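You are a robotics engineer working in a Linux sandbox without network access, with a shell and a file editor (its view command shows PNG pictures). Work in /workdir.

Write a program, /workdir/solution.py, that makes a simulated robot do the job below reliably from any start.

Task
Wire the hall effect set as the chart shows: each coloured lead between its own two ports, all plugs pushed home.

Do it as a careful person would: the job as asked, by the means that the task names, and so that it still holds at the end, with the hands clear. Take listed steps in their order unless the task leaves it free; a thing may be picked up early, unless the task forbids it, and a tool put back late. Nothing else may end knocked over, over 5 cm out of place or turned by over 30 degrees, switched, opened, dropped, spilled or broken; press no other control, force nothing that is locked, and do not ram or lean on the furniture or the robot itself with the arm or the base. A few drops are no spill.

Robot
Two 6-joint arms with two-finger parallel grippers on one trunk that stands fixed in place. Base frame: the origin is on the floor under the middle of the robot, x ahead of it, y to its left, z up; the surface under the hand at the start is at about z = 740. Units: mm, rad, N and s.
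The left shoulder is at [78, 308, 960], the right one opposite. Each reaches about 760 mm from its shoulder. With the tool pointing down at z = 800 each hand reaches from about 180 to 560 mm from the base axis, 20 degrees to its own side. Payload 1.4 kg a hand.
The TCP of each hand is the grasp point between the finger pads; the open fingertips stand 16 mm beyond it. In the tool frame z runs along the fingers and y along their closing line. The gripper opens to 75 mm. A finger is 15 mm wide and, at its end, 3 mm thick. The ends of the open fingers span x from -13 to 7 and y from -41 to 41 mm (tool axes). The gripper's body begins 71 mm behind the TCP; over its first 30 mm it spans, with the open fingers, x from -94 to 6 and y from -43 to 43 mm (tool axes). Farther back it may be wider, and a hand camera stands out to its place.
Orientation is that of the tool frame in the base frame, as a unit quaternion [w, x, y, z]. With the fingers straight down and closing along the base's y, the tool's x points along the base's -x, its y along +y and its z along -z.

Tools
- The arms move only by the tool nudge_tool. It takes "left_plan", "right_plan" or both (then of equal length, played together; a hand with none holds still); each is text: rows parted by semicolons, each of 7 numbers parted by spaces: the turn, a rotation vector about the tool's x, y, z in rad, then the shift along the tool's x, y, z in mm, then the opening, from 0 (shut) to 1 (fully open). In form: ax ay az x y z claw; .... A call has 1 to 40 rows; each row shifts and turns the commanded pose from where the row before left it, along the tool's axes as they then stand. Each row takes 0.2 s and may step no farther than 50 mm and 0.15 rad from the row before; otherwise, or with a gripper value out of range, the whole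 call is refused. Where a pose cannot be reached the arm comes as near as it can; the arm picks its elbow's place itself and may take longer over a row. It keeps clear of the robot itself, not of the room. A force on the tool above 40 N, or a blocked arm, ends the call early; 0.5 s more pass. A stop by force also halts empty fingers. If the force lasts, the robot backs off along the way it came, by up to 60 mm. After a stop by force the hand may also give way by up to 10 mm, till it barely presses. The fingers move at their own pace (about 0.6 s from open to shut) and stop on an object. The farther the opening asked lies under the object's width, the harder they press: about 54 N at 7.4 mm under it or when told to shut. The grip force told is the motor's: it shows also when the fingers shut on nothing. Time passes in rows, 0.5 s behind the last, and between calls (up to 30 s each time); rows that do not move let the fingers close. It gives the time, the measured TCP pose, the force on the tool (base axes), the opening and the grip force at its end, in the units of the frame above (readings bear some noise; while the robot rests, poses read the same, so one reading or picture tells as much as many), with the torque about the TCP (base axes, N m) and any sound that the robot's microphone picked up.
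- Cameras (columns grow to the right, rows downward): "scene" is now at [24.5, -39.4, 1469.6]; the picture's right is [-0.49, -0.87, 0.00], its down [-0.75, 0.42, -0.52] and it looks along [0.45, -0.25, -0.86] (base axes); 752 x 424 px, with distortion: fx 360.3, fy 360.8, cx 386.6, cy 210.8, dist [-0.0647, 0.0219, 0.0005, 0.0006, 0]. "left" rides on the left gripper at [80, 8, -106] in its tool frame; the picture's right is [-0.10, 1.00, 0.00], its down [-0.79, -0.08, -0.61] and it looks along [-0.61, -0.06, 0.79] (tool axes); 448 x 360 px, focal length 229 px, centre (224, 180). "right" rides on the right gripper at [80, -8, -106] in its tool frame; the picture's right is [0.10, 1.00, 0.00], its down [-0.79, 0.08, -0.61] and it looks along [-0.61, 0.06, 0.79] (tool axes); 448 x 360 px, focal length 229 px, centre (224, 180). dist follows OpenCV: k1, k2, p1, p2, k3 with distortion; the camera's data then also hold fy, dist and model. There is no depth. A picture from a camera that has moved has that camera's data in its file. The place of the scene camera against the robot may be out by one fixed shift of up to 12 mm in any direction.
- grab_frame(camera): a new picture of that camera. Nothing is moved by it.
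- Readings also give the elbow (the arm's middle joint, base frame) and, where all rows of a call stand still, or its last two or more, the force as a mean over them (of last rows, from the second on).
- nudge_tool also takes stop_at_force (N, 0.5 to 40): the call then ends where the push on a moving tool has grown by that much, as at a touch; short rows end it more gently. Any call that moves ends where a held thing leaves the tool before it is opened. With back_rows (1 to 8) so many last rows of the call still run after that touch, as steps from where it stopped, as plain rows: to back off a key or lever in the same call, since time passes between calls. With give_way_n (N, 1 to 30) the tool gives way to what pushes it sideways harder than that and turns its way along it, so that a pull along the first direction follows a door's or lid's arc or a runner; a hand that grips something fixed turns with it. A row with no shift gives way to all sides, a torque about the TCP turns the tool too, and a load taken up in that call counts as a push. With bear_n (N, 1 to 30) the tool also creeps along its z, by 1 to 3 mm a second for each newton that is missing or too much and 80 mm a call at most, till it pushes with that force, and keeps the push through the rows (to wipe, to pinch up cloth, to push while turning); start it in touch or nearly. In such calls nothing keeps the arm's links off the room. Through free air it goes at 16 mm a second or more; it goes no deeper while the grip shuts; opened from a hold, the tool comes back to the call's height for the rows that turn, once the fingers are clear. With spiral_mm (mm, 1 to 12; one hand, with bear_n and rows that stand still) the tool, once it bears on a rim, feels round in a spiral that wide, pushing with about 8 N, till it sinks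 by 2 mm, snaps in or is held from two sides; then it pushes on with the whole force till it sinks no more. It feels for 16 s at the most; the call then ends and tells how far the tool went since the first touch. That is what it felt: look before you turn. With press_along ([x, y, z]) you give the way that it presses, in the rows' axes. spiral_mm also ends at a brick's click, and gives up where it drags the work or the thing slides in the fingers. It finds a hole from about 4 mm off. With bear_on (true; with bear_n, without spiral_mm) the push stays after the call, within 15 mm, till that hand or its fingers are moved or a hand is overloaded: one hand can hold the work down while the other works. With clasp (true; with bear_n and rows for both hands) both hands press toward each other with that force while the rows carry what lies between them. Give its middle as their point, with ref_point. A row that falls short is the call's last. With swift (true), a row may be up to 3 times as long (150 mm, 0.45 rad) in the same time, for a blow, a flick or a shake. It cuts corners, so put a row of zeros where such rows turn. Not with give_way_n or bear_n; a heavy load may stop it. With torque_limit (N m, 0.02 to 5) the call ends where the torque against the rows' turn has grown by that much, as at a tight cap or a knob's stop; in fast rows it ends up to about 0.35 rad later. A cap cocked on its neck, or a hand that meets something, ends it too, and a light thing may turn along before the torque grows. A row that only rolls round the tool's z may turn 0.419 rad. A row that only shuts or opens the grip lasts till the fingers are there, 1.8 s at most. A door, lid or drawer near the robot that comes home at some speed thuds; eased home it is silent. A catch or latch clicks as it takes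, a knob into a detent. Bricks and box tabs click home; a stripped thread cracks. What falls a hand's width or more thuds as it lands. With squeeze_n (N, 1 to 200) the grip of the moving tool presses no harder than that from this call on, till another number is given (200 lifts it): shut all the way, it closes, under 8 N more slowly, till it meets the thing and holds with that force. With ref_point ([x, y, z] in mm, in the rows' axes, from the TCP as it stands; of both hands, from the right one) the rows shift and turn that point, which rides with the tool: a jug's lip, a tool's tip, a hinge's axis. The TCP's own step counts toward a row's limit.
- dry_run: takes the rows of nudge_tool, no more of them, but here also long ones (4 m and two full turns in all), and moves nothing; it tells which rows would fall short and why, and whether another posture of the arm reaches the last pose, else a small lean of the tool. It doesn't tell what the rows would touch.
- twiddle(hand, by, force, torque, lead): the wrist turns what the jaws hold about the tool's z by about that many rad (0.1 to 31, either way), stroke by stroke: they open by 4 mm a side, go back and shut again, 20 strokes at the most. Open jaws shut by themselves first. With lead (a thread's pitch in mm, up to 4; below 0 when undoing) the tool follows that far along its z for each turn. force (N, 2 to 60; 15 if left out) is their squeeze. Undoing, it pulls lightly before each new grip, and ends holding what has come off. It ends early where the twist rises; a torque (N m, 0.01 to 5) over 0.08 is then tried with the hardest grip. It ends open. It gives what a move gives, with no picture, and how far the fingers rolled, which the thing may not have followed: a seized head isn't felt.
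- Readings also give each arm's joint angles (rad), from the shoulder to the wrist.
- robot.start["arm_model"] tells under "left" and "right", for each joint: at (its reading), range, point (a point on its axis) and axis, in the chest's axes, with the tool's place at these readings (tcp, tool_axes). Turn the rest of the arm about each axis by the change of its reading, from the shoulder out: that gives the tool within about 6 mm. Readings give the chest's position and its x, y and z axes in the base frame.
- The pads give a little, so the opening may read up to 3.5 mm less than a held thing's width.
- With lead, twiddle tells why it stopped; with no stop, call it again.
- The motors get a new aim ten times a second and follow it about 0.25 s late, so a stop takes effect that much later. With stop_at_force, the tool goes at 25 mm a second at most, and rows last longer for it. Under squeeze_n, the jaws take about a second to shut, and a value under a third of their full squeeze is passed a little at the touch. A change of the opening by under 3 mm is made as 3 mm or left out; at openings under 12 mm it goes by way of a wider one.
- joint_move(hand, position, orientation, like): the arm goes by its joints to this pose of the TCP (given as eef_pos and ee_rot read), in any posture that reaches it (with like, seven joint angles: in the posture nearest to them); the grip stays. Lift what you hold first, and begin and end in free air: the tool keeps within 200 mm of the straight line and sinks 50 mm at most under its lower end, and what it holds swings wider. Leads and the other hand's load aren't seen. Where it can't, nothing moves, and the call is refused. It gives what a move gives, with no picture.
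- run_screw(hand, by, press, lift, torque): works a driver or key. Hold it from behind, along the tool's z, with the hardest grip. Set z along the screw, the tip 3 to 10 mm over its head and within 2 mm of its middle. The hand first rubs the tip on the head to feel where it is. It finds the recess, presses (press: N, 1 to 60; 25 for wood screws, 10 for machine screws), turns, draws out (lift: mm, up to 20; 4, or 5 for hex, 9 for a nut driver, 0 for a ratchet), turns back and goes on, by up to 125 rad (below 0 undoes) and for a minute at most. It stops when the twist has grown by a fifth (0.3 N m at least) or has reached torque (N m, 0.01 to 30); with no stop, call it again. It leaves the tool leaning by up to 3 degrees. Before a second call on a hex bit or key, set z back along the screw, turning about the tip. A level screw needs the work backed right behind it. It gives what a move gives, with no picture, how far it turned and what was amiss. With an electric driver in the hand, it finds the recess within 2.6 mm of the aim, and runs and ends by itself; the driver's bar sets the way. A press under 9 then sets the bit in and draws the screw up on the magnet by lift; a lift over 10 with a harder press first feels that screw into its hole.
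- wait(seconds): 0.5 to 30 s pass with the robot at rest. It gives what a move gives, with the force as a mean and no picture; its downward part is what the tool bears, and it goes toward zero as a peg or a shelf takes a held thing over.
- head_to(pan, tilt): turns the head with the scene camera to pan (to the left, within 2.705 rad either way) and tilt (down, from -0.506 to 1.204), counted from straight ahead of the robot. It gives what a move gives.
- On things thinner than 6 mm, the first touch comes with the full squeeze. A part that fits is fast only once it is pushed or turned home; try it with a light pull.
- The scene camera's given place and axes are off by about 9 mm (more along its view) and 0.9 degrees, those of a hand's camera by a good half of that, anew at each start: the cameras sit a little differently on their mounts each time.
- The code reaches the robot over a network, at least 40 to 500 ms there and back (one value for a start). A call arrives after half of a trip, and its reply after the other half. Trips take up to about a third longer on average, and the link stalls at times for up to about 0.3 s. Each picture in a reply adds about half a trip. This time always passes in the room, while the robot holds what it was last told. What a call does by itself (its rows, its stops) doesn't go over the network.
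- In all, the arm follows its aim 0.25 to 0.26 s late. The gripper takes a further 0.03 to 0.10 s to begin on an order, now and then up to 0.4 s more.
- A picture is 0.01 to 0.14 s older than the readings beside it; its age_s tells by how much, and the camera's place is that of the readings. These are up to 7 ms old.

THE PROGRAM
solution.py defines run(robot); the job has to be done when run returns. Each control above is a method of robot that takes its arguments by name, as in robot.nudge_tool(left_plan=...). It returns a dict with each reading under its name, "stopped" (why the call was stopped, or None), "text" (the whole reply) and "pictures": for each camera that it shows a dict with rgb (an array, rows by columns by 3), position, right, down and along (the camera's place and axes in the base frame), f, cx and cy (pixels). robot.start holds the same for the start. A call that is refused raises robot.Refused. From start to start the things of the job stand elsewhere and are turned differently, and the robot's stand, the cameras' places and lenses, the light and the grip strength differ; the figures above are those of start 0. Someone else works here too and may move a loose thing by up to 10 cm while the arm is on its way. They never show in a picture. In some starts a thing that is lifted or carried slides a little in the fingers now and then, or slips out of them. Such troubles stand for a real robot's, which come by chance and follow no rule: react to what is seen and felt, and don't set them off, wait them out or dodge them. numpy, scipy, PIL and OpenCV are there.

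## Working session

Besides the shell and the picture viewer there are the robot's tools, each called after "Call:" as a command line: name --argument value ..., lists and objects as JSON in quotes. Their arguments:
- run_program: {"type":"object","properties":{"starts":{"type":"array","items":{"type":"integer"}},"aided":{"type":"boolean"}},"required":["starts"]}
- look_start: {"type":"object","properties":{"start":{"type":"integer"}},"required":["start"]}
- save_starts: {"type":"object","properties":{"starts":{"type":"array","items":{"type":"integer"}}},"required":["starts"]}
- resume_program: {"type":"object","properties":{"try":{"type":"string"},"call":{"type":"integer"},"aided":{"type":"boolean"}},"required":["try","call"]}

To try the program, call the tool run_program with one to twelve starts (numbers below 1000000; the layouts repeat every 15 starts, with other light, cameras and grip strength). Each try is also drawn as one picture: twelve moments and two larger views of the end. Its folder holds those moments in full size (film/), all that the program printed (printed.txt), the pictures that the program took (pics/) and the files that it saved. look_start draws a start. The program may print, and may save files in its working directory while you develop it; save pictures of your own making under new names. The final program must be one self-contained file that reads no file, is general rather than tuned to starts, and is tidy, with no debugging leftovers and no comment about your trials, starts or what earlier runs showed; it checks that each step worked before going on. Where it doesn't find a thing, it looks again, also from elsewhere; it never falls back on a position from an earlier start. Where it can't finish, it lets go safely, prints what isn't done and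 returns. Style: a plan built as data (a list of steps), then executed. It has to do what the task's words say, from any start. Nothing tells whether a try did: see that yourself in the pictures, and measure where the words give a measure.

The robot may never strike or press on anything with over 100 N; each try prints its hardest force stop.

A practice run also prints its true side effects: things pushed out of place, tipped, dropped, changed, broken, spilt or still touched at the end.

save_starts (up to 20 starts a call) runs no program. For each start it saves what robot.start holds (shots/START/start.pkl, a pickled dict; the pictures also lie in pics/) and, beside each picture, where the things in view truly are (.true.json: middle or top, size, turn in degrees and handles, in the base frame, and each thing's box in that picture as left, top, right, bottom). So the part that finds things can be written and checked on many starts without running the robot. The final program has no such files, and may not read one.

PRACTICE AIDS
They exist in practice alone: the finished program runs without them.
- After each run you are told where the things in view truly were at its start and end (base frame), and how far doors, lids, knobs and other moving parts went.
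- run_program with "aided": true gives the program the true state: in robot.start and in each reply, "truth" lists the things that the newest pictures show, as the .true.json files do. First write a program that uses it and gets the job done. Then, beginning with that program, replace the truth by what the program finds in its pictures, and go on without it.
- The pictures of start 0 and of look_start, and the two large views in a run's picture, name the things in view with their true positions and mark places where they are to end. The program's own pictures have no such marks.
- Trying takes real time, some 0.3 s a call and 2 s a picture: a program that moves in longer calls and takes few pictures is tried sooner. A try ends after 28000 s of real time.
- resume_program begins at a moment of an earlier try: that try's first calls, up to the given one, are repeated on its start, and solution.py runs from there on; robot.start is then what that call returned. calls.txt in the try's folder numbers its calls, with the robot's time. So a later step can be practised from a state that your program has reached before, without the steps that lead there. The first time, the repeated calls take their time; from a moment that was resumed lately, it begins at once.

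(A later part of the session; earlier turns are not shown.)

```bash
cd /workdir && cat src/a_geometry.py src/b_view.py src/c_bench.py
```

```text
import contextlib
import copy
import itertools
import math

import cv2
import numpy as np
from scipy import ndimage
from scipy.optimize import least_squares

# ---------------------------------------------------------------- geometry


def turn(vector):
    """Rotation matrix of a rotation vector."""
    return cv2.Rodrigues(np.asarray(vector, float))[0]


def turn_vector(matrix):
    """Rotation vector of a rotation matrix (turns below half a circle)."""
    skew = np.array([matrix[2, 1] - matrix[1, 2], matrix[0, 2] - matrix[2, 0], matrix[1, 0] - matrix[0, 1]]) / 2
    size = np.linalg.norm(skew)
    return skew * (math.atan2(size, (np.trace(matrix) - 1) / 2) / size if size > 1e-12 else 1.0)


def pose(position, rotation=None):
    result = np.eye(4)
    result[:3, 3] = position
    if rotation is not None:
        result[:3, :3] = rotation
    return result


def inverse(frame):
    return pose(-frame[:3, :3].T @ frame[:3, 3], frame[:3, :3].T)


def apply(frame, points):
    return np.asarray(points, float) @ frame[:3, :3].T + frame[:3, 3]


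def shifted(frame, shift):
    return pose(frame[:3, 3] + shift, frame[:3, :3])


def small_pose(six):
    return pose(six[:3], turn(six[3:]))


def difference(to, start):
    """Shift and turn, in base axes, that lead from one pose to another."""
    return np.r_[to[:3, 3] - start[:3, 3], turn_vector(to[:3, :3] @ start[:3, :3].T)]


def between(start, to, share):
    step = difference(to, start) * share
    return pose(start[:3, 3] + step[:3], turn(step[3:]) @ start[:3, :3])


def unit(vector):
    return np.asarray(vector, float) / np.linalg.norm(vector)


def heading(yaw):
    return np.array([math.cos(yaw), math.sin(yaw), 0.0])


def wrap(angle):
    return (angle + math.pi) % (2 * math.pi) - math.pi


def hand_rotation(yaw, tilt):
    """Fingers down, leaning by tilt toward the heading yaw, and closing across it."""
    return turn([0, 0, yaw]) @ turn([0, -tilt, 0]) @ np.diag([-1.0, 1.0, -1.0])


def yaw_rotations(yaws):
    cos, sin, zero = np.cos(yaws), np.sin(yaws), np.zeros_like(yaws)
    return np.stack([cos, -sin, zero, sin, cos, zero, zero, zero, zero + 1], axis=-1).reshape(-1, 3, 3)


def grid(*axes):
    return np.stack(np.meshgrid(*axes, indexing="ij"), axis=-1).reshape(-1, len(axes))


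def from_quaternion(quaternion):
    w, *vector = unit(quaternion)
    size = np.linalg.norm(vector)
    return turn(np.array(vector) / max(size, 1e-12) * 2 * math.atan2(size, w))


def to_quaternion(matrix):
    vector = cv2.Rodrigues(matrix)[0].ravel()
    angle = np.linalg.norm(vector)
    return [math.cos(angle / 2), *(float(v) for v in vector / max(angle, 1e-12) * math.sin(angle / 2))]


# ---------------------------------------------------------------- pictures


def camera_pose(picture):
    u, _, vt = np.linalg.svd(np.array([picture["right"], picture["down"], picture["along"]], float).T)
    return pose(picture["position"], u @ vt)


class View:
    """A picture with the best known pose of its camera."""

    def __init__(self, picture, frame=None):
        self.rgb = np.asarray(picture["rgb"], np.float32)
        self.grey = self.rgb.mean(axis=2)
        self.frame = camera_pose(picture) if frame is None else frame
        self.focal = np.array([picture["f"], picture.get("fy", picture["f"])], float)
        self.centre = np.array([picture["cx"], picture["cy"]], float) - 0.5
        self.dist = np.array(picture.get("dist", np.zeros(5)), float)

    def moved(self, frame):
        """The same picture with another pose of its camera."""
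        other = copy.copy(self)
        other.frame = frame
        return other

    def distort(self, flat):
        k1, k2, p1, p2, k3 = self.dist
        x, y = flat[..., 0], flat[..., 1]
        r2 = np.minimum(x * x + y * y, 2.5)
        radial = 1 + r2 * (k1 + r2 * (k2 + r2 * k3))
        return np.stack([x * radial + 2 * p1 * x * y + p2 * (r2 + 2 * x * x),
                         y * radial + 2 * p2 * x * y + p1 * (r2 + 2 * y * y)], axis=-1)

    def project(self, points):
        local = apply(inverse(self.frame), points)
        flat = local[..., :2] / np.maximum(local[..., 2:], 1e-3)
        return (self.distort(flat) if self.dist.any() else flat) * self.focal + self.centre

    def rays(self, pixels):
        wanted = (np.asarray(pixels, float) - self.centre) / self.focal
        flat = wanted.copy()
        for _ in range(8 if self.dist.any() else 0):
            flat += wanted - self.distort(flat)
        return np.concatenate([flat, np.ones_like(flat[..., :1])], axis=-1) @ self.frame[:3, :3].T

    def on_plane(self, pixels, point, normal):
        rays, eye = self.rays(pixels), self.frame[:3, 3]
        return eye + rays * (np.dot(np.asarray(point) - eye, normal) / (rays @ np.asarray(normal, float)))[..., None]

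    def sees(self, pixels, margin=0):
        height, width = self.grey.shape
        return np.all((pixels >= margin) & (pixels <= np.array([width, height]) - 1 - margin), axis=-1)


def sample(image, pixels, outside=0.0):
    """Interpolated values of an image at an array of pixels."""
    flat = np.clip(pixels, -1e4, 1e4).astype(np.float32).reshape(-1, 2)
    block = np.resize(flat, (-(-len(flat) // 256), 256, 2))
    values = cv2.remap(image, block, None, cv2.INTER_LINEAR, borderMode=cv2.BORDER_CONSTANT, borderValue=[float(outside)] * 4)
    return values.reshape((-1,) + image.shape[2:])[:len(flat)].reshape(pixels.shape[:-1] + image.shape[2:])


def plane_grid(origin, across, down, columns, rows):
    """Points origin + column * across + row * down, as an array of rows by columns."""
    return origin + np.asarray(columns)[None, :, None] * across + np.asarray(rows)[:, None, None] * down


def peaks(score, least, apart):
    """Rows and columns of the local maxima above least, the best first."""
    found = np.argwhere((score == ndimage.maximum_filter(score, size=apart)) & (score > least))
    return found[np.argsort(-score[tuple(found.T)])]


def peak_offset(score, row, column):
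    """Where between the cells a maximum lies, as (rows, columns)."""
    offsets = []
    for line, at in ((score[:, column], row), (score[row], column)):
        bend = 2 * line[at] - line[at - 1] - line[at + 1] if 0 < at < len(line) - 1 else 0
        offsets.append((line[at + 1] - line[at - 1]) / (2 * bend) if bend > 1e-9 else 0.0)
    return np.array(offsets)


def correlate(image, pattern, mask, grain=1.0):
    """Normalised correlation with a pattern under a mask, at each place of the image."""
    mask = (mask / mask.sum()).astype(np.float32)
    pattern = pattern - (pattern * mask).sum()
    pattern = (pattern * mask / math.sqrt((pattern ** 2 * mask).sum())).astype(np.float32)
    image = image - image.mean()
    spread = cv2.filter2D(image * image, -1, mask) - cv2.filter2D(image, -1, mask) ** 2
    return cv2.filter2D(image, -1, pattern) / np.sqrt(np.maximum(spread, 0) + grain ** 2)


# ---------------------------------------------------------------- the set in pictures

# The bench frame has its origin on the table under the middle of the three boxes' fronts; x points into the boxes.
TABLE_HEIGHT, BOX_HEIGHT, BOX_DEPTH, ROW_END, PORT_HEIGHT = 740.0, 70.0, 100.0, 325.0, 35.0
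MAT_END, MAT_FRONT = 425.0, -335.0
PORT_NAMES = ["GUARD", "OUT+", "OUT-", "SHIELD", "1", "2", "3", "4", "PROBE", "HI", "LO", "FIELD"]
PORTS = np.array([[0, y, PORT_HEIGHT] for y in (290, 245, 200, 112.5, 67.5, 22.5, -22.5, -67.5, -112.5, -200, -245, -290)])
ON_STAGE = np.abs(PORTS[:, 1]) < 150          # light rings on the dark stage; the others are dark on cream
AHEAD, LEFT, UP = np.eye(3)


def level_pose(x, y, z, yaw):
    return pose([x, y, z], turn([0, 0, yaw]))


def box_probes():
    """Points on and around the three boxes, and how light each should look."""
    stage, sides = np.arange(-140, 141, 20.0), np.r_[np.arange(170, 321, 15.0), np.arange(-320, -169, 15.0)]
    patches = [(grid([5, 50, 95], stage[np.abs(stage) > 45], [BOX_HEIGHT]), -0.8),
               (grid([0], stage, [6, 20]), -1.0),
               (grid([5, 13, 55], sides, [BOX_HEIGHT]), 1.2),
               (grid([25, 45, 75, 95], [-320, -170, 170, 320], [BOX_HEIGHT]), 1.2),
               (grid([0], sides, [8, 20, 64]), 0.2),
               (grid([-7], stage, [0]), -0.1),
               (grid([106], sides, [BOX_HEIGHT]), 0.0),
               (grid([5, 25, 45, 75, 95], [-330, 330], [BOX_HEIGHT]), 0.0),
               (grid([25, 45, 75], [-160, -150, 150, 160], [BOX_HEIGHT]), -0.3)]
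    return np.vstack([points for points, _ in patches]), np.concatenate([[light] * len(points) for points, light in patches])


def find_bench(view, near=None):
    """The bench frame in the frame of a scene picture, and how well the boxes fit there (1 at best)."""
    probes, lights = box_probes()
    lights = unit(lights - lights.mean())
    steps = np.linspace(-1, 1, 5)
    tries = grid(np.arange(400, 701, 20.0), np.arange(-260, 261, 20.0), np.arange(-0.3, 0.31, 0.075))
    if near is not None:
        tries = np.r_[near[:2, 3], math.atan2(near[1, 0], near[0, 0])] + grid(steps * 20, steps * 20, steps * 0.03)
    for blur, span in ((5, 14.0), (3, 6.0), (1.7, 2.5), (1.3, 1.0), (1.3, 0.0)):
        points = probes @ yaw_rotations(tries[:, 2]).transpose(0, 2, 1) + np.c_[tries[:, :2], [TABLE_HEIGHT] * len(tries)][:, None]
        values = sample(cv2.GaussianBlur(view.grey, (0, 0), blur), view.project(points), view.grey.mean())
        scores = values @ lights / (values.std(axis=1) * math.sqrt(len(lights)) + 30)
        x, y, yaw = tries[scores.argmax()]
        tries = grid(x + steps * span, y + steps * span, yaw + steps * span / 250)
    return level_pose(x, y, TABLE_HEIGHT, yaw), scores.max()


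def socket_pattern(on_stage, scale):
    """How a socket looks at so many cells a millimetre, and the cells that count."""
    steps = np.arange(-int(10.5 * scale), int(10.5 * scale) + 1) / scale
    radius = np.hypot(*np.meshgrid(steps, steps))
    ring, hole = (1 / (1 + np.exp((radius - size) / 0.45)) for size in (7.0, 2.5))
    return ring - hole if on_stage else -ring, radius < 10


def socket_candidates(view):
    """Pixels that look like sockets, each with whether it is of the stage's kind."""
    face = plane_grid(UP * PORT_HEIGHT, -LEFT, -UP, np.arange(-400, 400.0), np.arange(-75, 75.0))
    pixels = view.project(face)
    image = sample(view.grey, pixels)
    found = []
    for on_stage in (False, True):
        score = correlate(image, *socket_pattern(on_stage, 1), grain=4.0)
        found += [(pixels[row, column], on_stage) for row, column in peaks(score, 0.7, 9)[:14]]
    return found


def locate_socket(view, pixel, on_stage, hidden):
    """The exact pixel of a socket near a pixel, or None where it is not seen whole."""
    steps = np.arange(-42, 43) / 3
    middle = view.on_plane(pixel, np.zeros(3), AHEAD)
    pixels = view.project(plane_grid(middle, -LEFT, -UP, steps, steps))
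    rim = pixels[18:67:4, 18:67:4]
    if not view.sees(rim).all() or sample(hidden, rim, 1.0).mean() > 0.04:
        return None
    score = correlate(sample(view.grey, pixels), *socket_pattern(on_stage, 3), grain=4.0)[33:52, 33:52]
    row, column = np.unravel_index(score.argmax(), score.shape)
    down, right = (np.array([row, column]) + peak_offset(score, row, column) - 9) / 3
    return view.project(middle - UP * down - LEFT * right) if score.max() > 0.82 else None


def find_sockets(view, hidden, ports, doubt):
    """Pixels of those of the ports that a hand's picture shows, if its camera is turned by up to doubt rad."""
    found = socket_candidates(view)
    if not found or not ports:
        return {}
    eye, ports = view.frame[:3, 3], np.array(ports)
    seen = view.rays(np.array([pixel for pixel, _ in found]))
    seen /= np.linalg.norm(seen, axis=1, keepdims=True)
    distance = np.linalg.norm(PORTS[ports] - eye, axis=1)
    wanted = (PORTS[ports] - eye) / distance[:, None]
    alike = np.array([[on_stage == ON_STAGE[port] for port in ports] for _, on_stage in found])
    pairs = np.argwhere(alike & (np.linalg.norm(seen[:, None] - wanted, axis=2) < doubt))
    best, matches, twist = 0.0, [], np.eye(3)
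    for (a, i), (b, j) in itertools.combinations_with_replacement(pairs.tolist(), 2):
        if (a == b) != (i == j):
            continue
        u, _, vt = np.linalg.svd(wanted[[i, j]].T @ seen[[a, b]] + 1e-3 * np.eye(3))
        rotation = u @ np.diag([1, 1, np.linalg.det(u @ vt)]) @ vt
        misses = np.where(alike, np.linalg.norm((seen @ rotation.T)[:, None] - wanted, axis=2) * distance, 99)
        near = np.flatnonzero(misses.min(axis=0) < 4 + 30 * doubt)
        score = np.sum(1 - misses.min(axis=0)[near] / 25) - 0.8 * (np.linalg.norm(turn_vector(rotation)) / doubt) ** 2
        if score > best:
            best, matches, twist = score, [(ports[k], found[misses[:, k].argmin()][0]) for k in near], rotation
    turned = view.moved(pose(eye, twist @ view.frame[:3, :3]))
    exact = {int(port): locate_socket(turned, pixel, ON_STAGE[port], hidden) for port, pixel in matches}
    return {port: pixel for port, pixel in exact.items() if pixel is not None}


# A finger as convex parts; each point is tool x, distance out from the pad, tool z.
FINGER_TIP = np.array([6.0, 1.2, 16.0])
FINGER_END = np.array([[6, 0, 16], [6, 2.4, 16], [-5, 0, 16], [-5, 2.4, 16], [-29, 0, -12], [-29, 6, -12], [6, 0, -12], [6, 7, -12.0]])
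FINGER_ROOT = np.array([[-29, 0, -12], [-29, 6, -12], [6, 0, -12], [6, 7, -12], [7, 24, -53], [6, 25, -64], [6, 0, -64], [-66, 0, -64.0]])
PALM = grid([-94.0, 6], [-43.0, 43], [-101.0, -62])


def on_finger(points, opening, way):
    """Points of the finger model in the tool frame; way is 1 or -1, the finger's side."""
    return (points + LEFT * opening / 2) * [1, way, 1]


def outline_mask(view, parts, scale=1, corner=(0, 0), size=None):
    """Where convex parts cover the picture, or a window of it drawn scale times as fine."""
    mask = np.zeros(size or view.grey.shape, np.uint8)
    for points in parts:
        pixels = np.clip((view.project(points) - corner + 0.5) * scale - 0.5, -5e3, 5e3)
        cv2.fillConvexPoly(mask, cv2.convexHull(np.round(pixels * 16).astype(np.int32)), 1, shift=4)
    return mask.astype(np.float32)


def hand_mask(view, opening):
    """Where the gripper hides the picture; the view's frame is the camera's pose on the tool."""
    fingers = [on_finger(part, opening, way) for part in (FINGER_END, FINGER_ROOT) for way in (-1, 1)]
    return outline_mask(view, fingers + [PALM])


def find_fingertips(view, opening, reach):
    """Pixels of the fingertips that stand out clearly; the view's frame is the camera's pose on the tool."""
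    tips = {}
    for way in (-1, 1):
        expected = view.project(on_finger(FINGER_TIP, opening, way))
        column, row = np.round(expected).astype(int)
        shape = outline_mask(view, [on_finger(FINGER_END, opening, way)], 4, (column - 9, row - 5), (80, 76))
        shape = cv2.GaussianBlur(cv2.resize(shape, (19, 20), interpolation=cv2.INTER_AREA), (0, 0), 0.6)
        window = np.log(view.grey[row - 5 - reach:row + 15 + reach, column - 9 - reach:column + 10 + reach] + 25)
        score = cv2.matchTemplate(window, -shape, cv2.TM_CCOEFF_NORMED)
        down, right = np.unravel_index(score.argmax(), score.shape)
        if score.max() > 0.9 and 0 < min(down, right) and max(down, right) < 2 * reach:
            tips[way] = expected + (np.array([down, right]) + peak_offset(score, down, right) - reach)[::-1]
    return tips
```

```bash
cd /workdir && cat src/d_plugs.py
```

```text
# ---------------------------------------------------------------- leads and plugs in pictures

# A plug's frame has its origin in the middle of the sleeve and its x axis toward the pin.
SLEEVE_RADIUS, SLEEVE_END, PIN_TIP, BOOT_END = 5.5, 15.0, 31.0, -25.0
CORD_RADIUS, CORD_LENGTH, CORD_STEP = 2.0, 350.0, 5.0
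HUES = {"red": (2, 0.95), "yellow": (50, 1.0), "green": (132, 0.48), "blue": (-138, 0.78)}   # degrees, strength
COLOURS = [*HUES, "white", "black"]


def plain_ground(rgb, mask, window):
    """The colour of the plain surface that fills most of the mask, with its shading but without thin things on it."""
    overall = np.median(rgb[mask] if mask.any() else rgb.reshape(-1, 3), axis=0)
    local = cv2.medianBlur(np.where(mask[..., None], rgb, overall).astype(np.uint8), window).astype(np.float32)
    return np.maximum(cv2.blur(local, (window // 3, window // 3)), 0.3 * overall + 1).astype(np.float32)


def chroma(rgb, hue):
    """How far the colours go toward a hue (in degrees), and how far aside from it."""
    a, b = rgb[..., 0] - (rgb[..., 1] + rgb[..., 2]) / 2, (rgb[..., 1] - rgb[..., 2]) * 0.866
    cos, sin = math.cos(math.radians(hue)), math.sin(math.radians(hue))
    return a * cos + b * sin, np.abs(b * cos - a * sin)


def colour_shares(rgb, ground):
    """For each lead colour, how much of each pixel has it (0 to 1), against a grey ground."""
    ratio = rgb / ground
    light = ratio.mean(axis=-1)
    shares = {}
    for colour, (hue, strength) in HUES.items():
        toward, aside = chroma(ratio, hue)
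        shares[colour] = (toward - 1.7 * np.maximum(aside - 0.04, 0) - 0.08) / (0.7 * strength)
    tint = np.hypot(*chroma(ratio, 0))
    brightest = np.clip(255 / ground.mean(axis=-1) - 1, 0.18, 0.6)
    shares["white"] = (ratio.min(axis=-1) - 1.05) / (0.65 * brightest) - np.maximum(tint - 0.25 * light, 0) * 4
    shares["black"] = (0.72 - light) / 0.32 - np.maximum(tint - 0.1, 0) * 6
    return {colour: np.clip(share, 0, 1).astype(np.float32) for colour, share in shares.items()}


def table_mask(view, hidden=0.0):
    """Where a picture shows the table in front of the boxes and beside them."""
    boxes = outline_mask(view, [grid([-1, BOX_DEPTH], [-ROW_END, ROW_END], [0, BOX_HEIGHT])])
    rows, columns = np.indices(view.grey.shape)
    rays = view.rays(np.stack([columns, rows], axis=-1))
    reach = view.frame[0, 3] + rays[..., 0] * view.frame[2, 3] / np.maximum(-rays[..., 2], 1e-3)
    return (rays[..., 2] < -0.1) & (reach < BOX_DEPTH) & (boxes + hidden == 0)


def table_shares(view, window, hidden=0.0):
    """The colour shares of what lies on the table; not a number elsewhere."""
    on_table = table_mask(view, hidden)
    shares = colour_shares(view.rgb, plain_ground(view.rgb, on_table, window))
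    return {colour: np.where(on_table, share, np.nan) for colour, share in shares.items()}


def read_chart(view):
    """The two ports of each colour, from the row of twelve dots on the chart behind the boxes; None if it is unclear."""
    slots = np.array([0, 1, 2, 4, 5, 6, 7, 8, 9, 11, 12, 13.0])
    sheet = sample(view.rgb, view.project(plane_grid(np.array([220.0, 330, 380]), -LEFT, -UP, np.arange(0, 660, 2.0), np.arange(0, 310, 2.0))))
    middle = sheet[30:130, 90:240].reshape(-1, 3)
    paper = np.median(middle[middle.sum(axis=1) >= np.median(middle.sum(axis=1))], axis=0)
    shares = colour_shares(sheet, np.broadcast_to(paper + 1, sheet.shape))
    inked = [colour for colour in COLOURS if colour != "white"]
    dots = np.stack([cv2.GaussianBlur(shares[colour], (0, 0), 2.0) for colour in inked], axis=-1)
    spots = np.vstack([peaks(dots[..., k], 0.3, 7)[:10, ::-1] for k in range(len(inked))]).astype(float)
    lines = [a + (slots - first)[:, None] * (b - a) / apart
             for a, b in itertools.permutations(spots, 2) for apart in range(4, 14)
             if 12 < (b[0] - a[0]) / apart < 20 and abs(b[1] - a[1]) < 0.12 * (b[0] - a[0])
             for first in slots if first + apart in slots]
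    if not lines:
        return None
    values = np.stack([sample(dots[..., k].copy(), np.array(lines)) for k in range(len(inked))], axis=-1)
    best = values[np.sort(values, axis=1)[:, -2:].sum(axis=(1, 2)).argmax()]
    names = [inked[ink.argmax()] if ink.max() > 0.3 else "white" for ink in best]
    chart = {colour: [port for port, name in enumerate(names) if name == colour] for colour in COLOURS}
    return chart if all(len(ports) == 2 for ports in chart.values()) else None


def plug_probes(eyes, slack):
    """Points inside and outside a plug's outline, in its frame, for cameras at eyes (in that frame).

    Gives the points (cameras by points by 3) and, for each, its part of the outline and its sign.
    """
    distance = np.linalg.norm(eyes, axis=1, keepdims=True)
    across = np.linalg.norm(eyes[:, 1:], axis=1, keepdims=True)
    toward = eyes * [0, 1, 1] / across
    side = np.cross([1.0, 0, 0], toward)
    stretch = slack * distance / across
    behind = np.where(eyes[:, :1] < 0, 1.0, -1.0)
    points, parts, signs = [], [], []

    def add(part, sign, along, aside, raised=0.0):
        points.append(np.array([1.0, 0, 0]) * along + side * aside + toward * raised)
        parts.append(part)
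        signs.append(sign)

    for way in (-1, 1):
        for along in (-12, -6, 0, 6, 12):
            add("side", 1, along, way * (SLEEVE_RADIUS - slack))
            add("side", -1, along, way * (SLEEVE_RADIUS + slack))
            add("core", 1, along, way * 1.5)
        for aside in (2.6, 3.6):
            rim = behind * math.sqrt(SLEEVE_RADIUS ** 2 - aside ** 2)
            add("front", 1, SLEEVE_END - stretch, way * aside, rim)
            add("front", -1, SLEEVE_END + stretch, way * aside, rim)
        for along in (20, 26):
            add("ahead", -1, along + stretch, way * 3.2, behind * 4)
        for along, radius in ((-19, 3.9), (-23, 3.1)):
            add("boot", 1, along, way * max(radius - slack, 0))
            add("boot", -1, along, way * (radius + slack), -behind * 2)
    for along in (36, 42):
        add("ahead", -1, along + stretch, 0)
    for along in (-27, -31):
        add("cord", 1, along, 0)
    return np.stack(points, axis=1), np.array(parts), np.array(signs)


PART_WEIGHTS = {"side": 0.3, "core": 0.22, "front": 0.2, "boot": 0.16, "cord": 0.12, "ahead": 0.25}


def plug_scores(view, share, origins, rotations, slack):
    """How well plugs at these poses fit a colour's share of the picture; 1 is a perfect fit."""
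    eyes = np.einsum("nij,ni->nj", rotations, view.frame[:3, 3] - origins)
    probes, parts, signs = plug_probes(eyes, slack)
    values = sample(share, view.project(origins[:, None] + probes @ rotations.transpose(0, 2, 1)), np.nan)
    values = np.where(np.isnan(values), 0.3, values)
    weights = np.array([sign * PART_WEIGHTS[part] / np.sum((parts == part) & (signs == sign))
                        for part, sign in zip(parts, signs)])
    return values @ weights


def trace_cord(view, share, start, yaw, length):
    """Points, CORD_STEP apart, along the cord that leaves a point of the table in a direction, as far as it is seen."""
    paths, yaws, scores, seen = np.array([[[*start[:2], CORD_RADIUS]]]), np.array([yaw]), np.zeros(1), np.ones((1, 1))
    for _ in range(int(length / CORD_STEP)):
        parents, bends = grid(np.arange(len(paths)), np.linspace(-0.6, 0.6, 9)).T
        parents = parents.astype(int)
        yaws = yaws[parents] + bends
        ends = paths[parents, -1] + yaw_rotations(yaws)[:, :, 0] * CORD_STEP
        values = np.minimum(np.nan_to_num(sample(share, view.project(ends), np.nan), nan=0.25), 0.8)
        values *= (ends[:, 0] < -12) | (np.abs(ends[:, 1]) > ROW_END + 12)
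        again = np.linalg.norm(paths[parents, :-4] - ends[:, None], axis=2) < 5
        scores = scores[parents] + values * ~again.any(axis=1) - 1.5 * bends ** 2
        order = np.argsort(-scores)
        cells = np.round(np.c_[ends[order, :2] / 2, yaws[order] / 0.25])
        kept = order[np.sort(np.unique(cells, axis=0, return_index=True)[1])[:80]]
        paths = np.concatenate([paths[parents[kept]], ends[kept, None]], axis=1)
        yaws, scores, seen = yaws[kept], scores[kept], np.c_[seen[parents[kept]], values[kept]]
    return paths[0, :np.cumsum(seen[0] - 0.35).argmax() + 1]


class Plug:
    """A plug as seen lying on the table."""

    name, radius, lead = "plug", SLEEVE_RADIUS, 0.0
    widths = (8.0, 11.6)          # what the opening reads with it held

    def __init__(self, colour, position, yaw, score=1.0):
        self.colour, self.position, self.yaw, self.score = colour, np.asarray(position, float), wrap(yaw), score
        self.frame = level_pose(*position, yaw)

    def __repr__(self):
        return f"{self.colour} {self.name} at {self.position[0]:.0f}, {self.position[1]:.0f}, turned {math.degrees(self.yaw):.0f}"

    def at(self, position):
        """The same piece at another place of the table."""
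        moved = copy.copy(self)
        Plug.__init__(moved, self.colour, [*position[:2], self.radius], self.yaw, self.score)
        return moved

    def plug(self):
        """The plug that lies at this piece."""
        return self

    def cord(self, view, share, length):
        return trace_cord(view, share, apply(self.frame, AHEAD * BOOT_END), self.yaw + math.pi, length)

    def seen_in(self, view, share):
        """The same plug as a closer picture shows it; None if it is not there."""
        x, y, _ = self.position
        near = [plug for plug in find_plugs(view, share, self.colour, table_area(x - 45, x + 45, y - 45, y + 45), 4, self.yaw)
                if plug.score > 0.55 and abs(wrap(plug.yaw - self.yaw)) < 0.6]
        return min(near, key=lambda plug: np.linalg.norm(plug.position - self.position), default=None)

    def laid(self, place):
        """Where it lies when the plug lies at a place."""
        return place


class Cord(Plug):
    """A straight bit of cord on the table, headed toward its loose plug, whose middle is lead mm further along."""

    name, radius, widths = "cord", CORD_RADIUS, (0.45, 4.6)

    def __init__(self, colour, position, yaw, score, lead):
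        super().__init__(colour, position, yaw, score)
        self.lead, self.trail = lead, 0.9 * min(lead, 130)

    def plug(self):
        return Plug(self.colour, self.position + heading(self.yaw) * self.trail, self.yaw)

    def seen_in(self, view, share):
        asides, turns = grid(np.arange(-20, 21.0), np.arange(-0.6, 0.61, 0.1)).T
        middles = apply(self.frame, LEFT * asides[:, None])
        probes = grid(np.arange(-12, 13, 4.0), [-5, -0.7, 0.7, 5], [0]) @ yaw_rotations(self.yaw + turns).transpose(0, 2, 1)
        values = np.nan_to_num(sample(share, view.project(middles[:, None] + probes))).reshape(len(turns), -1, 4)
        scores = values.mean(axis=1) @ [-0.5, 0.5, 0.5, -0.5]
        best = (scores - np.abs(asides) / 70 - np.abs(turns) / 5).argmax()
        return Cord(self.colour, middles[best], self.yaw + turns[best], scores[best], self.lead) if scores[best] > 0.5 else None

    def laid(self, place):
        return Cord(self.colour, place.position - heading(place.yaw) * self.trail, place.yaw, 1.0, self.lead)


def fit_lying_plug(view, share, colour, position, yaws, span):
    """The best fitting plug within span mm of a position, from rough to fine."""
    pixel = np.linalg.norm(position - view.frame[:3, 3]) / view.focal[0]
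    steps = np.linspace(-1, 1, 5)
    for fine in (0, 1, 2, 3):
        slack = max(0.9 * pixel, (2.6, 1.8, 1.2, 0.9)[fine])
        tries = grid(steps * span, steps * span * (0.6 if fine else 0.5), yaws)
        rotations = yaw_rotations(tries[:, 2])
        origins = position + rotations[:, :, 0] * tries[:, :1] + rotations[:, :, 1] * tries[:, 1:2]
        scores = plug_scores(view, share, origins, rotations, slack)
        best = scores.argmax()
        position, yaw = origins[best], tries[best, 2]
        yaws, span = yaw + steps * (0.16, 0.08, 0.04, 0.0)[fine], (3.6, 1.8, 0.9, 0.0)[fine]
    score = plug_scores(view, share, position[None], yaw_rotations(np.array([yaw])), max(1.2 * pixel, 1.8))[0]
    return Plug(colour, position, yaw, float(score))


def find_plugs(view, share, colour, area, most, likely_yaw=None):
    """Plugs of one colour that lie in an area (a grid of points 1 mm apart), the best fit first; the cord tells which end is which."""
    flat = np.nan_to_num(sample(share, view.project(area)))
    disc = cv2.getStructuringElement(cv2.MORPH_ELLIPSE, (11, 11)).astype(np.float32)
    thick = cv2.filter2D(flat, -1, disc / disc.sum())
    stout = cv2.GaussianBlur(np.maximum(thick - 0.45, 0), (0, 0), 5) * (thick > 0.45)
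    stout *= cv2.blur(flat, (41, 41)) < 0.7

    def merit(plug):
        expected = 0 if likely_yaw is None else math.cos(plug.yaw - likely_yaw)
        return plug.score + 0.025 * len(plug.cord(view, share, 50)) + 0.08 * expected

    plugs = []
    for row, column in peaks(stout, 0.02, 13)[:most]:
        plug = fit_lying_plug(view, share, colour, area[row, column], np.radians(np.arange(0, 360, 12.0)), 7.0)
        if plug.score > 0.3:
            plugs += [plug, fit_lying_plug(view, share, colour, plug.position, plug.yaw + math.pi + np.linspace(-0.2, 0.2, 3), 10.0)]
    kept = []
    for plug in sorted(plugs, key=merit, reverse=True):
        if all(abs(along) > 30 or abs(aside) > 8 for along, aside, _ in (apply(inverse(k.frame), plug.position) for k in kept)):
            kept.append(plug)
    return kept


def table_area(x_from, x_to, y_from, y_to):
    """Points 1 mm apart at the height of a lying plug's axis."""
    return plane_grid(UP * SLEEVE_RADIUS, LEFT, AHEAD, np.arange(y_from, y_to), np.arange(x_from, x_to))


def clutter(view, shares, piece, points, slop):
    """How much of other things lies at a grid of points around a plug or cord (given in its frame); its shadow does not count."""
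    pixels = view.project(apply(piece.frame, points))
    seen = {colour: np.nan_to_num(sample(share, pixels)) for colour, share in shares.items()}
    beyond = np.abs(points[..., 1]) - piece.radius
    seen[piece.colour] *= beyond > 2 * slop
    patches, _ = ndimage.label(seen["black"] > 0.6)
    sizes = np.bincount(patches[beyond > 3 * slop], minlength=patches.max() + 1)
    seen["black"] *= (patches > 0) & (sizes[patches] > 10)
    return np.clip(np.max(list(seen.values()), axis=0) * 2 - 0.5, 0, 1)


# The edges of a held plug: place along it, radius, degrees to both sides of its top, weight, and whether they are on its outline.
HELD_EDGES = [(14.5, 5.4, (7, 25, 43, 60), 1.6, 1), (11, 5.4, (90,), 0.2, 1), (-15, 5.4, (10, 35, 60), 0.3, 0),
              (-15, 5.4, (90, 110, 130), 0.3, 1), (-20, 3.5, (100,), 0.12, 1), (-23, 3.1, (100,), 0.12, 1),
              (-25, 2.9, (100, 130), 0.3, 1), (-25, 2.9, (12, 40), 0.2, 0), (-30, 1.9, (90,), 0.5, 1)]


def likeness(ratio, colour):
    """How like a lead's colour each pixel is, in light or shade; ratio is the picture over the table's colour."""
    if colour not in HUES:
        return np.log(ratio.min(axis=-1) + 0.1) if colour == "white" else -np.log(ratio.max(axis=-1) + 0.1)
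    toward, aside = chroma(ratio / (ratio.mean(axis=-1, keepdims=True) + 0.15), HUES[colour][0])
    return np.clip((toward - aside) / HUES[colour][1], 0, 1.5)


def fit_held_plug(view, ground, colour, held):
    """The pose in the tool frame, near held, at which a plug fits the picture of the hand that holds it, and how well."""
    along, radius, angle, weight, outline = np.array([(x, r, math.radians(way * a), w / len(angles), on) for x, r, angles, w, on in HELD_EDGES
                                                      for a in angles for way in (-1, 1)]).T
    inner, outer = (np.c_[along, (radius + d) * np.sin(angle), (radius + d) * np.cos(angle)] for d in (-0.72, 0.72))
    beyond = np.vstack([grid([SLEEVE_END], [-3, 0, 3], [8, 10.5])[:6 * (colour != "black")], grid([-28], [-4, 4], [0]), grid([-32], [-4, 4], [0])])
    like, light = likeness(view.rgb / ground, colour), np.log(view.grey + 15)
    share = colour_shares(view.rgb, np.broadcast_to(ground, view.rgb.shape))[colour]
    sight = unit(-apply(inverse(held), view.frame[:3, 3]) * [1, 0, 1])
    ways = np.array([np.cross(sight, LEFT), sight, LEFT])
    tries = grid(np.arange(-9, 9.1, 0.75), [0], [-0.5, 0.5], np.arange(-0.45, 0.37, 0.03), [0])
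    for span in (1, 1, 0.5, 0.25, 0):
        rotations = np.array([turn([0, -pitch, yaw]) for pitch, yaw in tries[:, 3:]])
        inside, outside, clear = (view.project(apply(held, (tries[:, :3] @ ways)[:, None] + points @ rotations.transpose(0, 2, 1)))
                                  for points in (inner, outer, beyond))
        edges = np.abs(sample(light, inside) - sample(light, outside))
        steps = np.where((outline == 0) | ((along > 14) & (colour not in HUES)), edges, sample(like, inside) - sample(like, outside))
        fits = (0.55 * steps / (np.abs(steps) + 0.4) + 0.45 * edges / (edges + 0.4)) @ weight / weight.sum() - 0.04 * sample(share, clear).sum(axis=1)
        best = (fits - 0.02 * np.log1p((tries / [1.5, 3, 0.8, 0.04, 0.04]) ** 2).sum(axis=1)).argmax()
        found = held @ pose(tries[best, :3] @ ways, rotations[best])
        tries = tries[best] + grid(*[[-span, 0, span]] * 5) * [0.6, 3, 0.6, 0.03, 0.06]
    return found, fits[best]


# The edges of a plug seen from its side: points along and aside of its middle, how far they rise toward the camera, the way out, weight.
SIDE_EDGES = [(grid([-12, -9, -6, -3], [5.5], [0]), LEFT, 0.5), (grid([0, 3, 6, 9], [5.5], [0]), LEFT, 0.5),
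              (grid([-15], [4.4, 4.9], [0]), -AHEAD, 1.0), (grid([-15], [0.8, 2.4], [5.2]), -AHEAD, 0.5),
              (grid([15], [3, 4.3], [4]), AHEAD, 0.5), (grid([-25], [2.5], [0]), -AHEAD, 0.3),
              (np.array([[-18, 3.75, 0], [-20, 3.5, 0], [-22, 3.25, 0]]), LEFT, 0.3)]


def standing_out(view, port):
    """How far the plug in a port stands out from home, in a picture from over the row; None if it is not seen clearly."""
    side = unit(np.cross(view.frame[:3, 3] - PORTS[port], AHEAD))
    outs, fits = np.arange(-6, 15, 0.2), 0.0
    middles = plane_grid(PORTS[port] - AHEAD * SLEEVE_END, -AHEAD, side, outs, np.arange(-9, 9, 0.3))[:, :, None]
    for (points, outward, weight), way in itertools.product(SIDE_EDGES, (-1, 1)):
        axes = np.array([AHEAD, side * way, np.cross(AHEAD, side)])
        inside, outside = (sample(view.rgb, view.project(middles + (points + outward * d) @ axes)) for d in (-0.7, 0.7))
        step = np.linalg.norm(((inside - outside) / (inside + outside + 40).mean(axis=-1, keepdims=True)).mean(axis=2), axis=-1)
        fits = fits + weight * step / (step + 0.25) / (2 * sum(weight for *_, weight in SIDE_EDGES))
    row, column = np.unravel_index(fits.argmax(), fits.shape)
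    clear = fits.max() > max(0.4, 0.035 + fits[:, np.abs(outs - outs[column]) > 1.6].max())
    return outs[column] + 0.2 * peak_offset(fits, row, column)[1] if clear else None


class Survey:
    """What a scene picture shows of the leads."""

    def __init__(self, view):
        self.view, self.shares = view, table_shares(view, 15)
        pixels = view.project(table_area(-340, 0, -420, 420)[::4, ::4])
        self.maps = {colour: np.nan_to_num(sample(cv2.dilate(np.nan_to_num(share), np.ones((2, 2))), pixels)) > 0.45
                     for colour, share in self.shares.items()}

    def plugs(self, colour):
        """The loose plugs of a colour, the surest first; beyond the mat only those whose cord is seen, and no white ones."""
        side, front = (MAT_END - 12, MAT_FRONT + 12) if colour == "white" else (MAT_END + 80, MAT_FRONT - 20)
        found = find_plugs(self.view, self.shares[colour], colour, table_area(front, 60, -side, side), 10)
        return [plug for plug in found if plug.score > 0.5
                and (max(plug.position[0] + 20, apply(plug.frame, AHEAD * PIN_TIP)[0] - 3) < 0 or abs(plug.position[1]) > ROW_END)
                and (abs(plug.position[1]) < MAT_END - 10 or len(plug.cord(self.view, self.shares[colour], 100)) > 18)]

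    def cords(self, colour, plugs, anchors):
        """Straight bits of a lead's cord, traced from its loose plugs and, less surely, from the port that holds it."""
        share = self.shares[colour]
        traces = [(plug.cord(self.view, share, 200), -BOOT_END, 0.7) for plug in plugs]
        for anchor in anchors:
            start = self.view.on_plane(self.view.project(anchor), np.zeros(3), UP)
            points = trace_cord(self.view, share, start, math.pi, CORD_LENGTH)
            traces.append((points[:15:-1], CORD_LENGTH - BOOT_END - len(points) * CORD_STEP, 0.3))
        found = []
        for points, lead, trust in traces:
            for k in range(3, len(points) - 3, 2):
                before, after = (math.atan2(*(points[n] - points[n + 3])[1::-1]) for n in (k - 3, k))
                bend = wrap(after - before)
                if abs(bend) < 0.6 and 55 <= lead + k * CORD_STEP <= 240:
                    found.append(Cord(colour, points[k], before + bend / 2, trust - abs(bend) / 2, lead + k * CORD_STEP))
        return found

    def touches(self, colour, others):
        near = ndimage.binary_dilation(self.maps[colour], iterations=2)
        return any((near & self.maps[other])[4:-8].sum() > 1 for other in others)

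    def crowding(self, colour, points):
        """How thickly the other leads lie about these points of the table."""
        others = np.any([cells for name, cells in self.maps.items() if name != colour], axis=0).astype(np.float32)
        return sample(cv2.GaussianBlur(others, (0, 0), 3.2), (points[..., 1::-1] + [420, 340]) / 4, 1.0)
```

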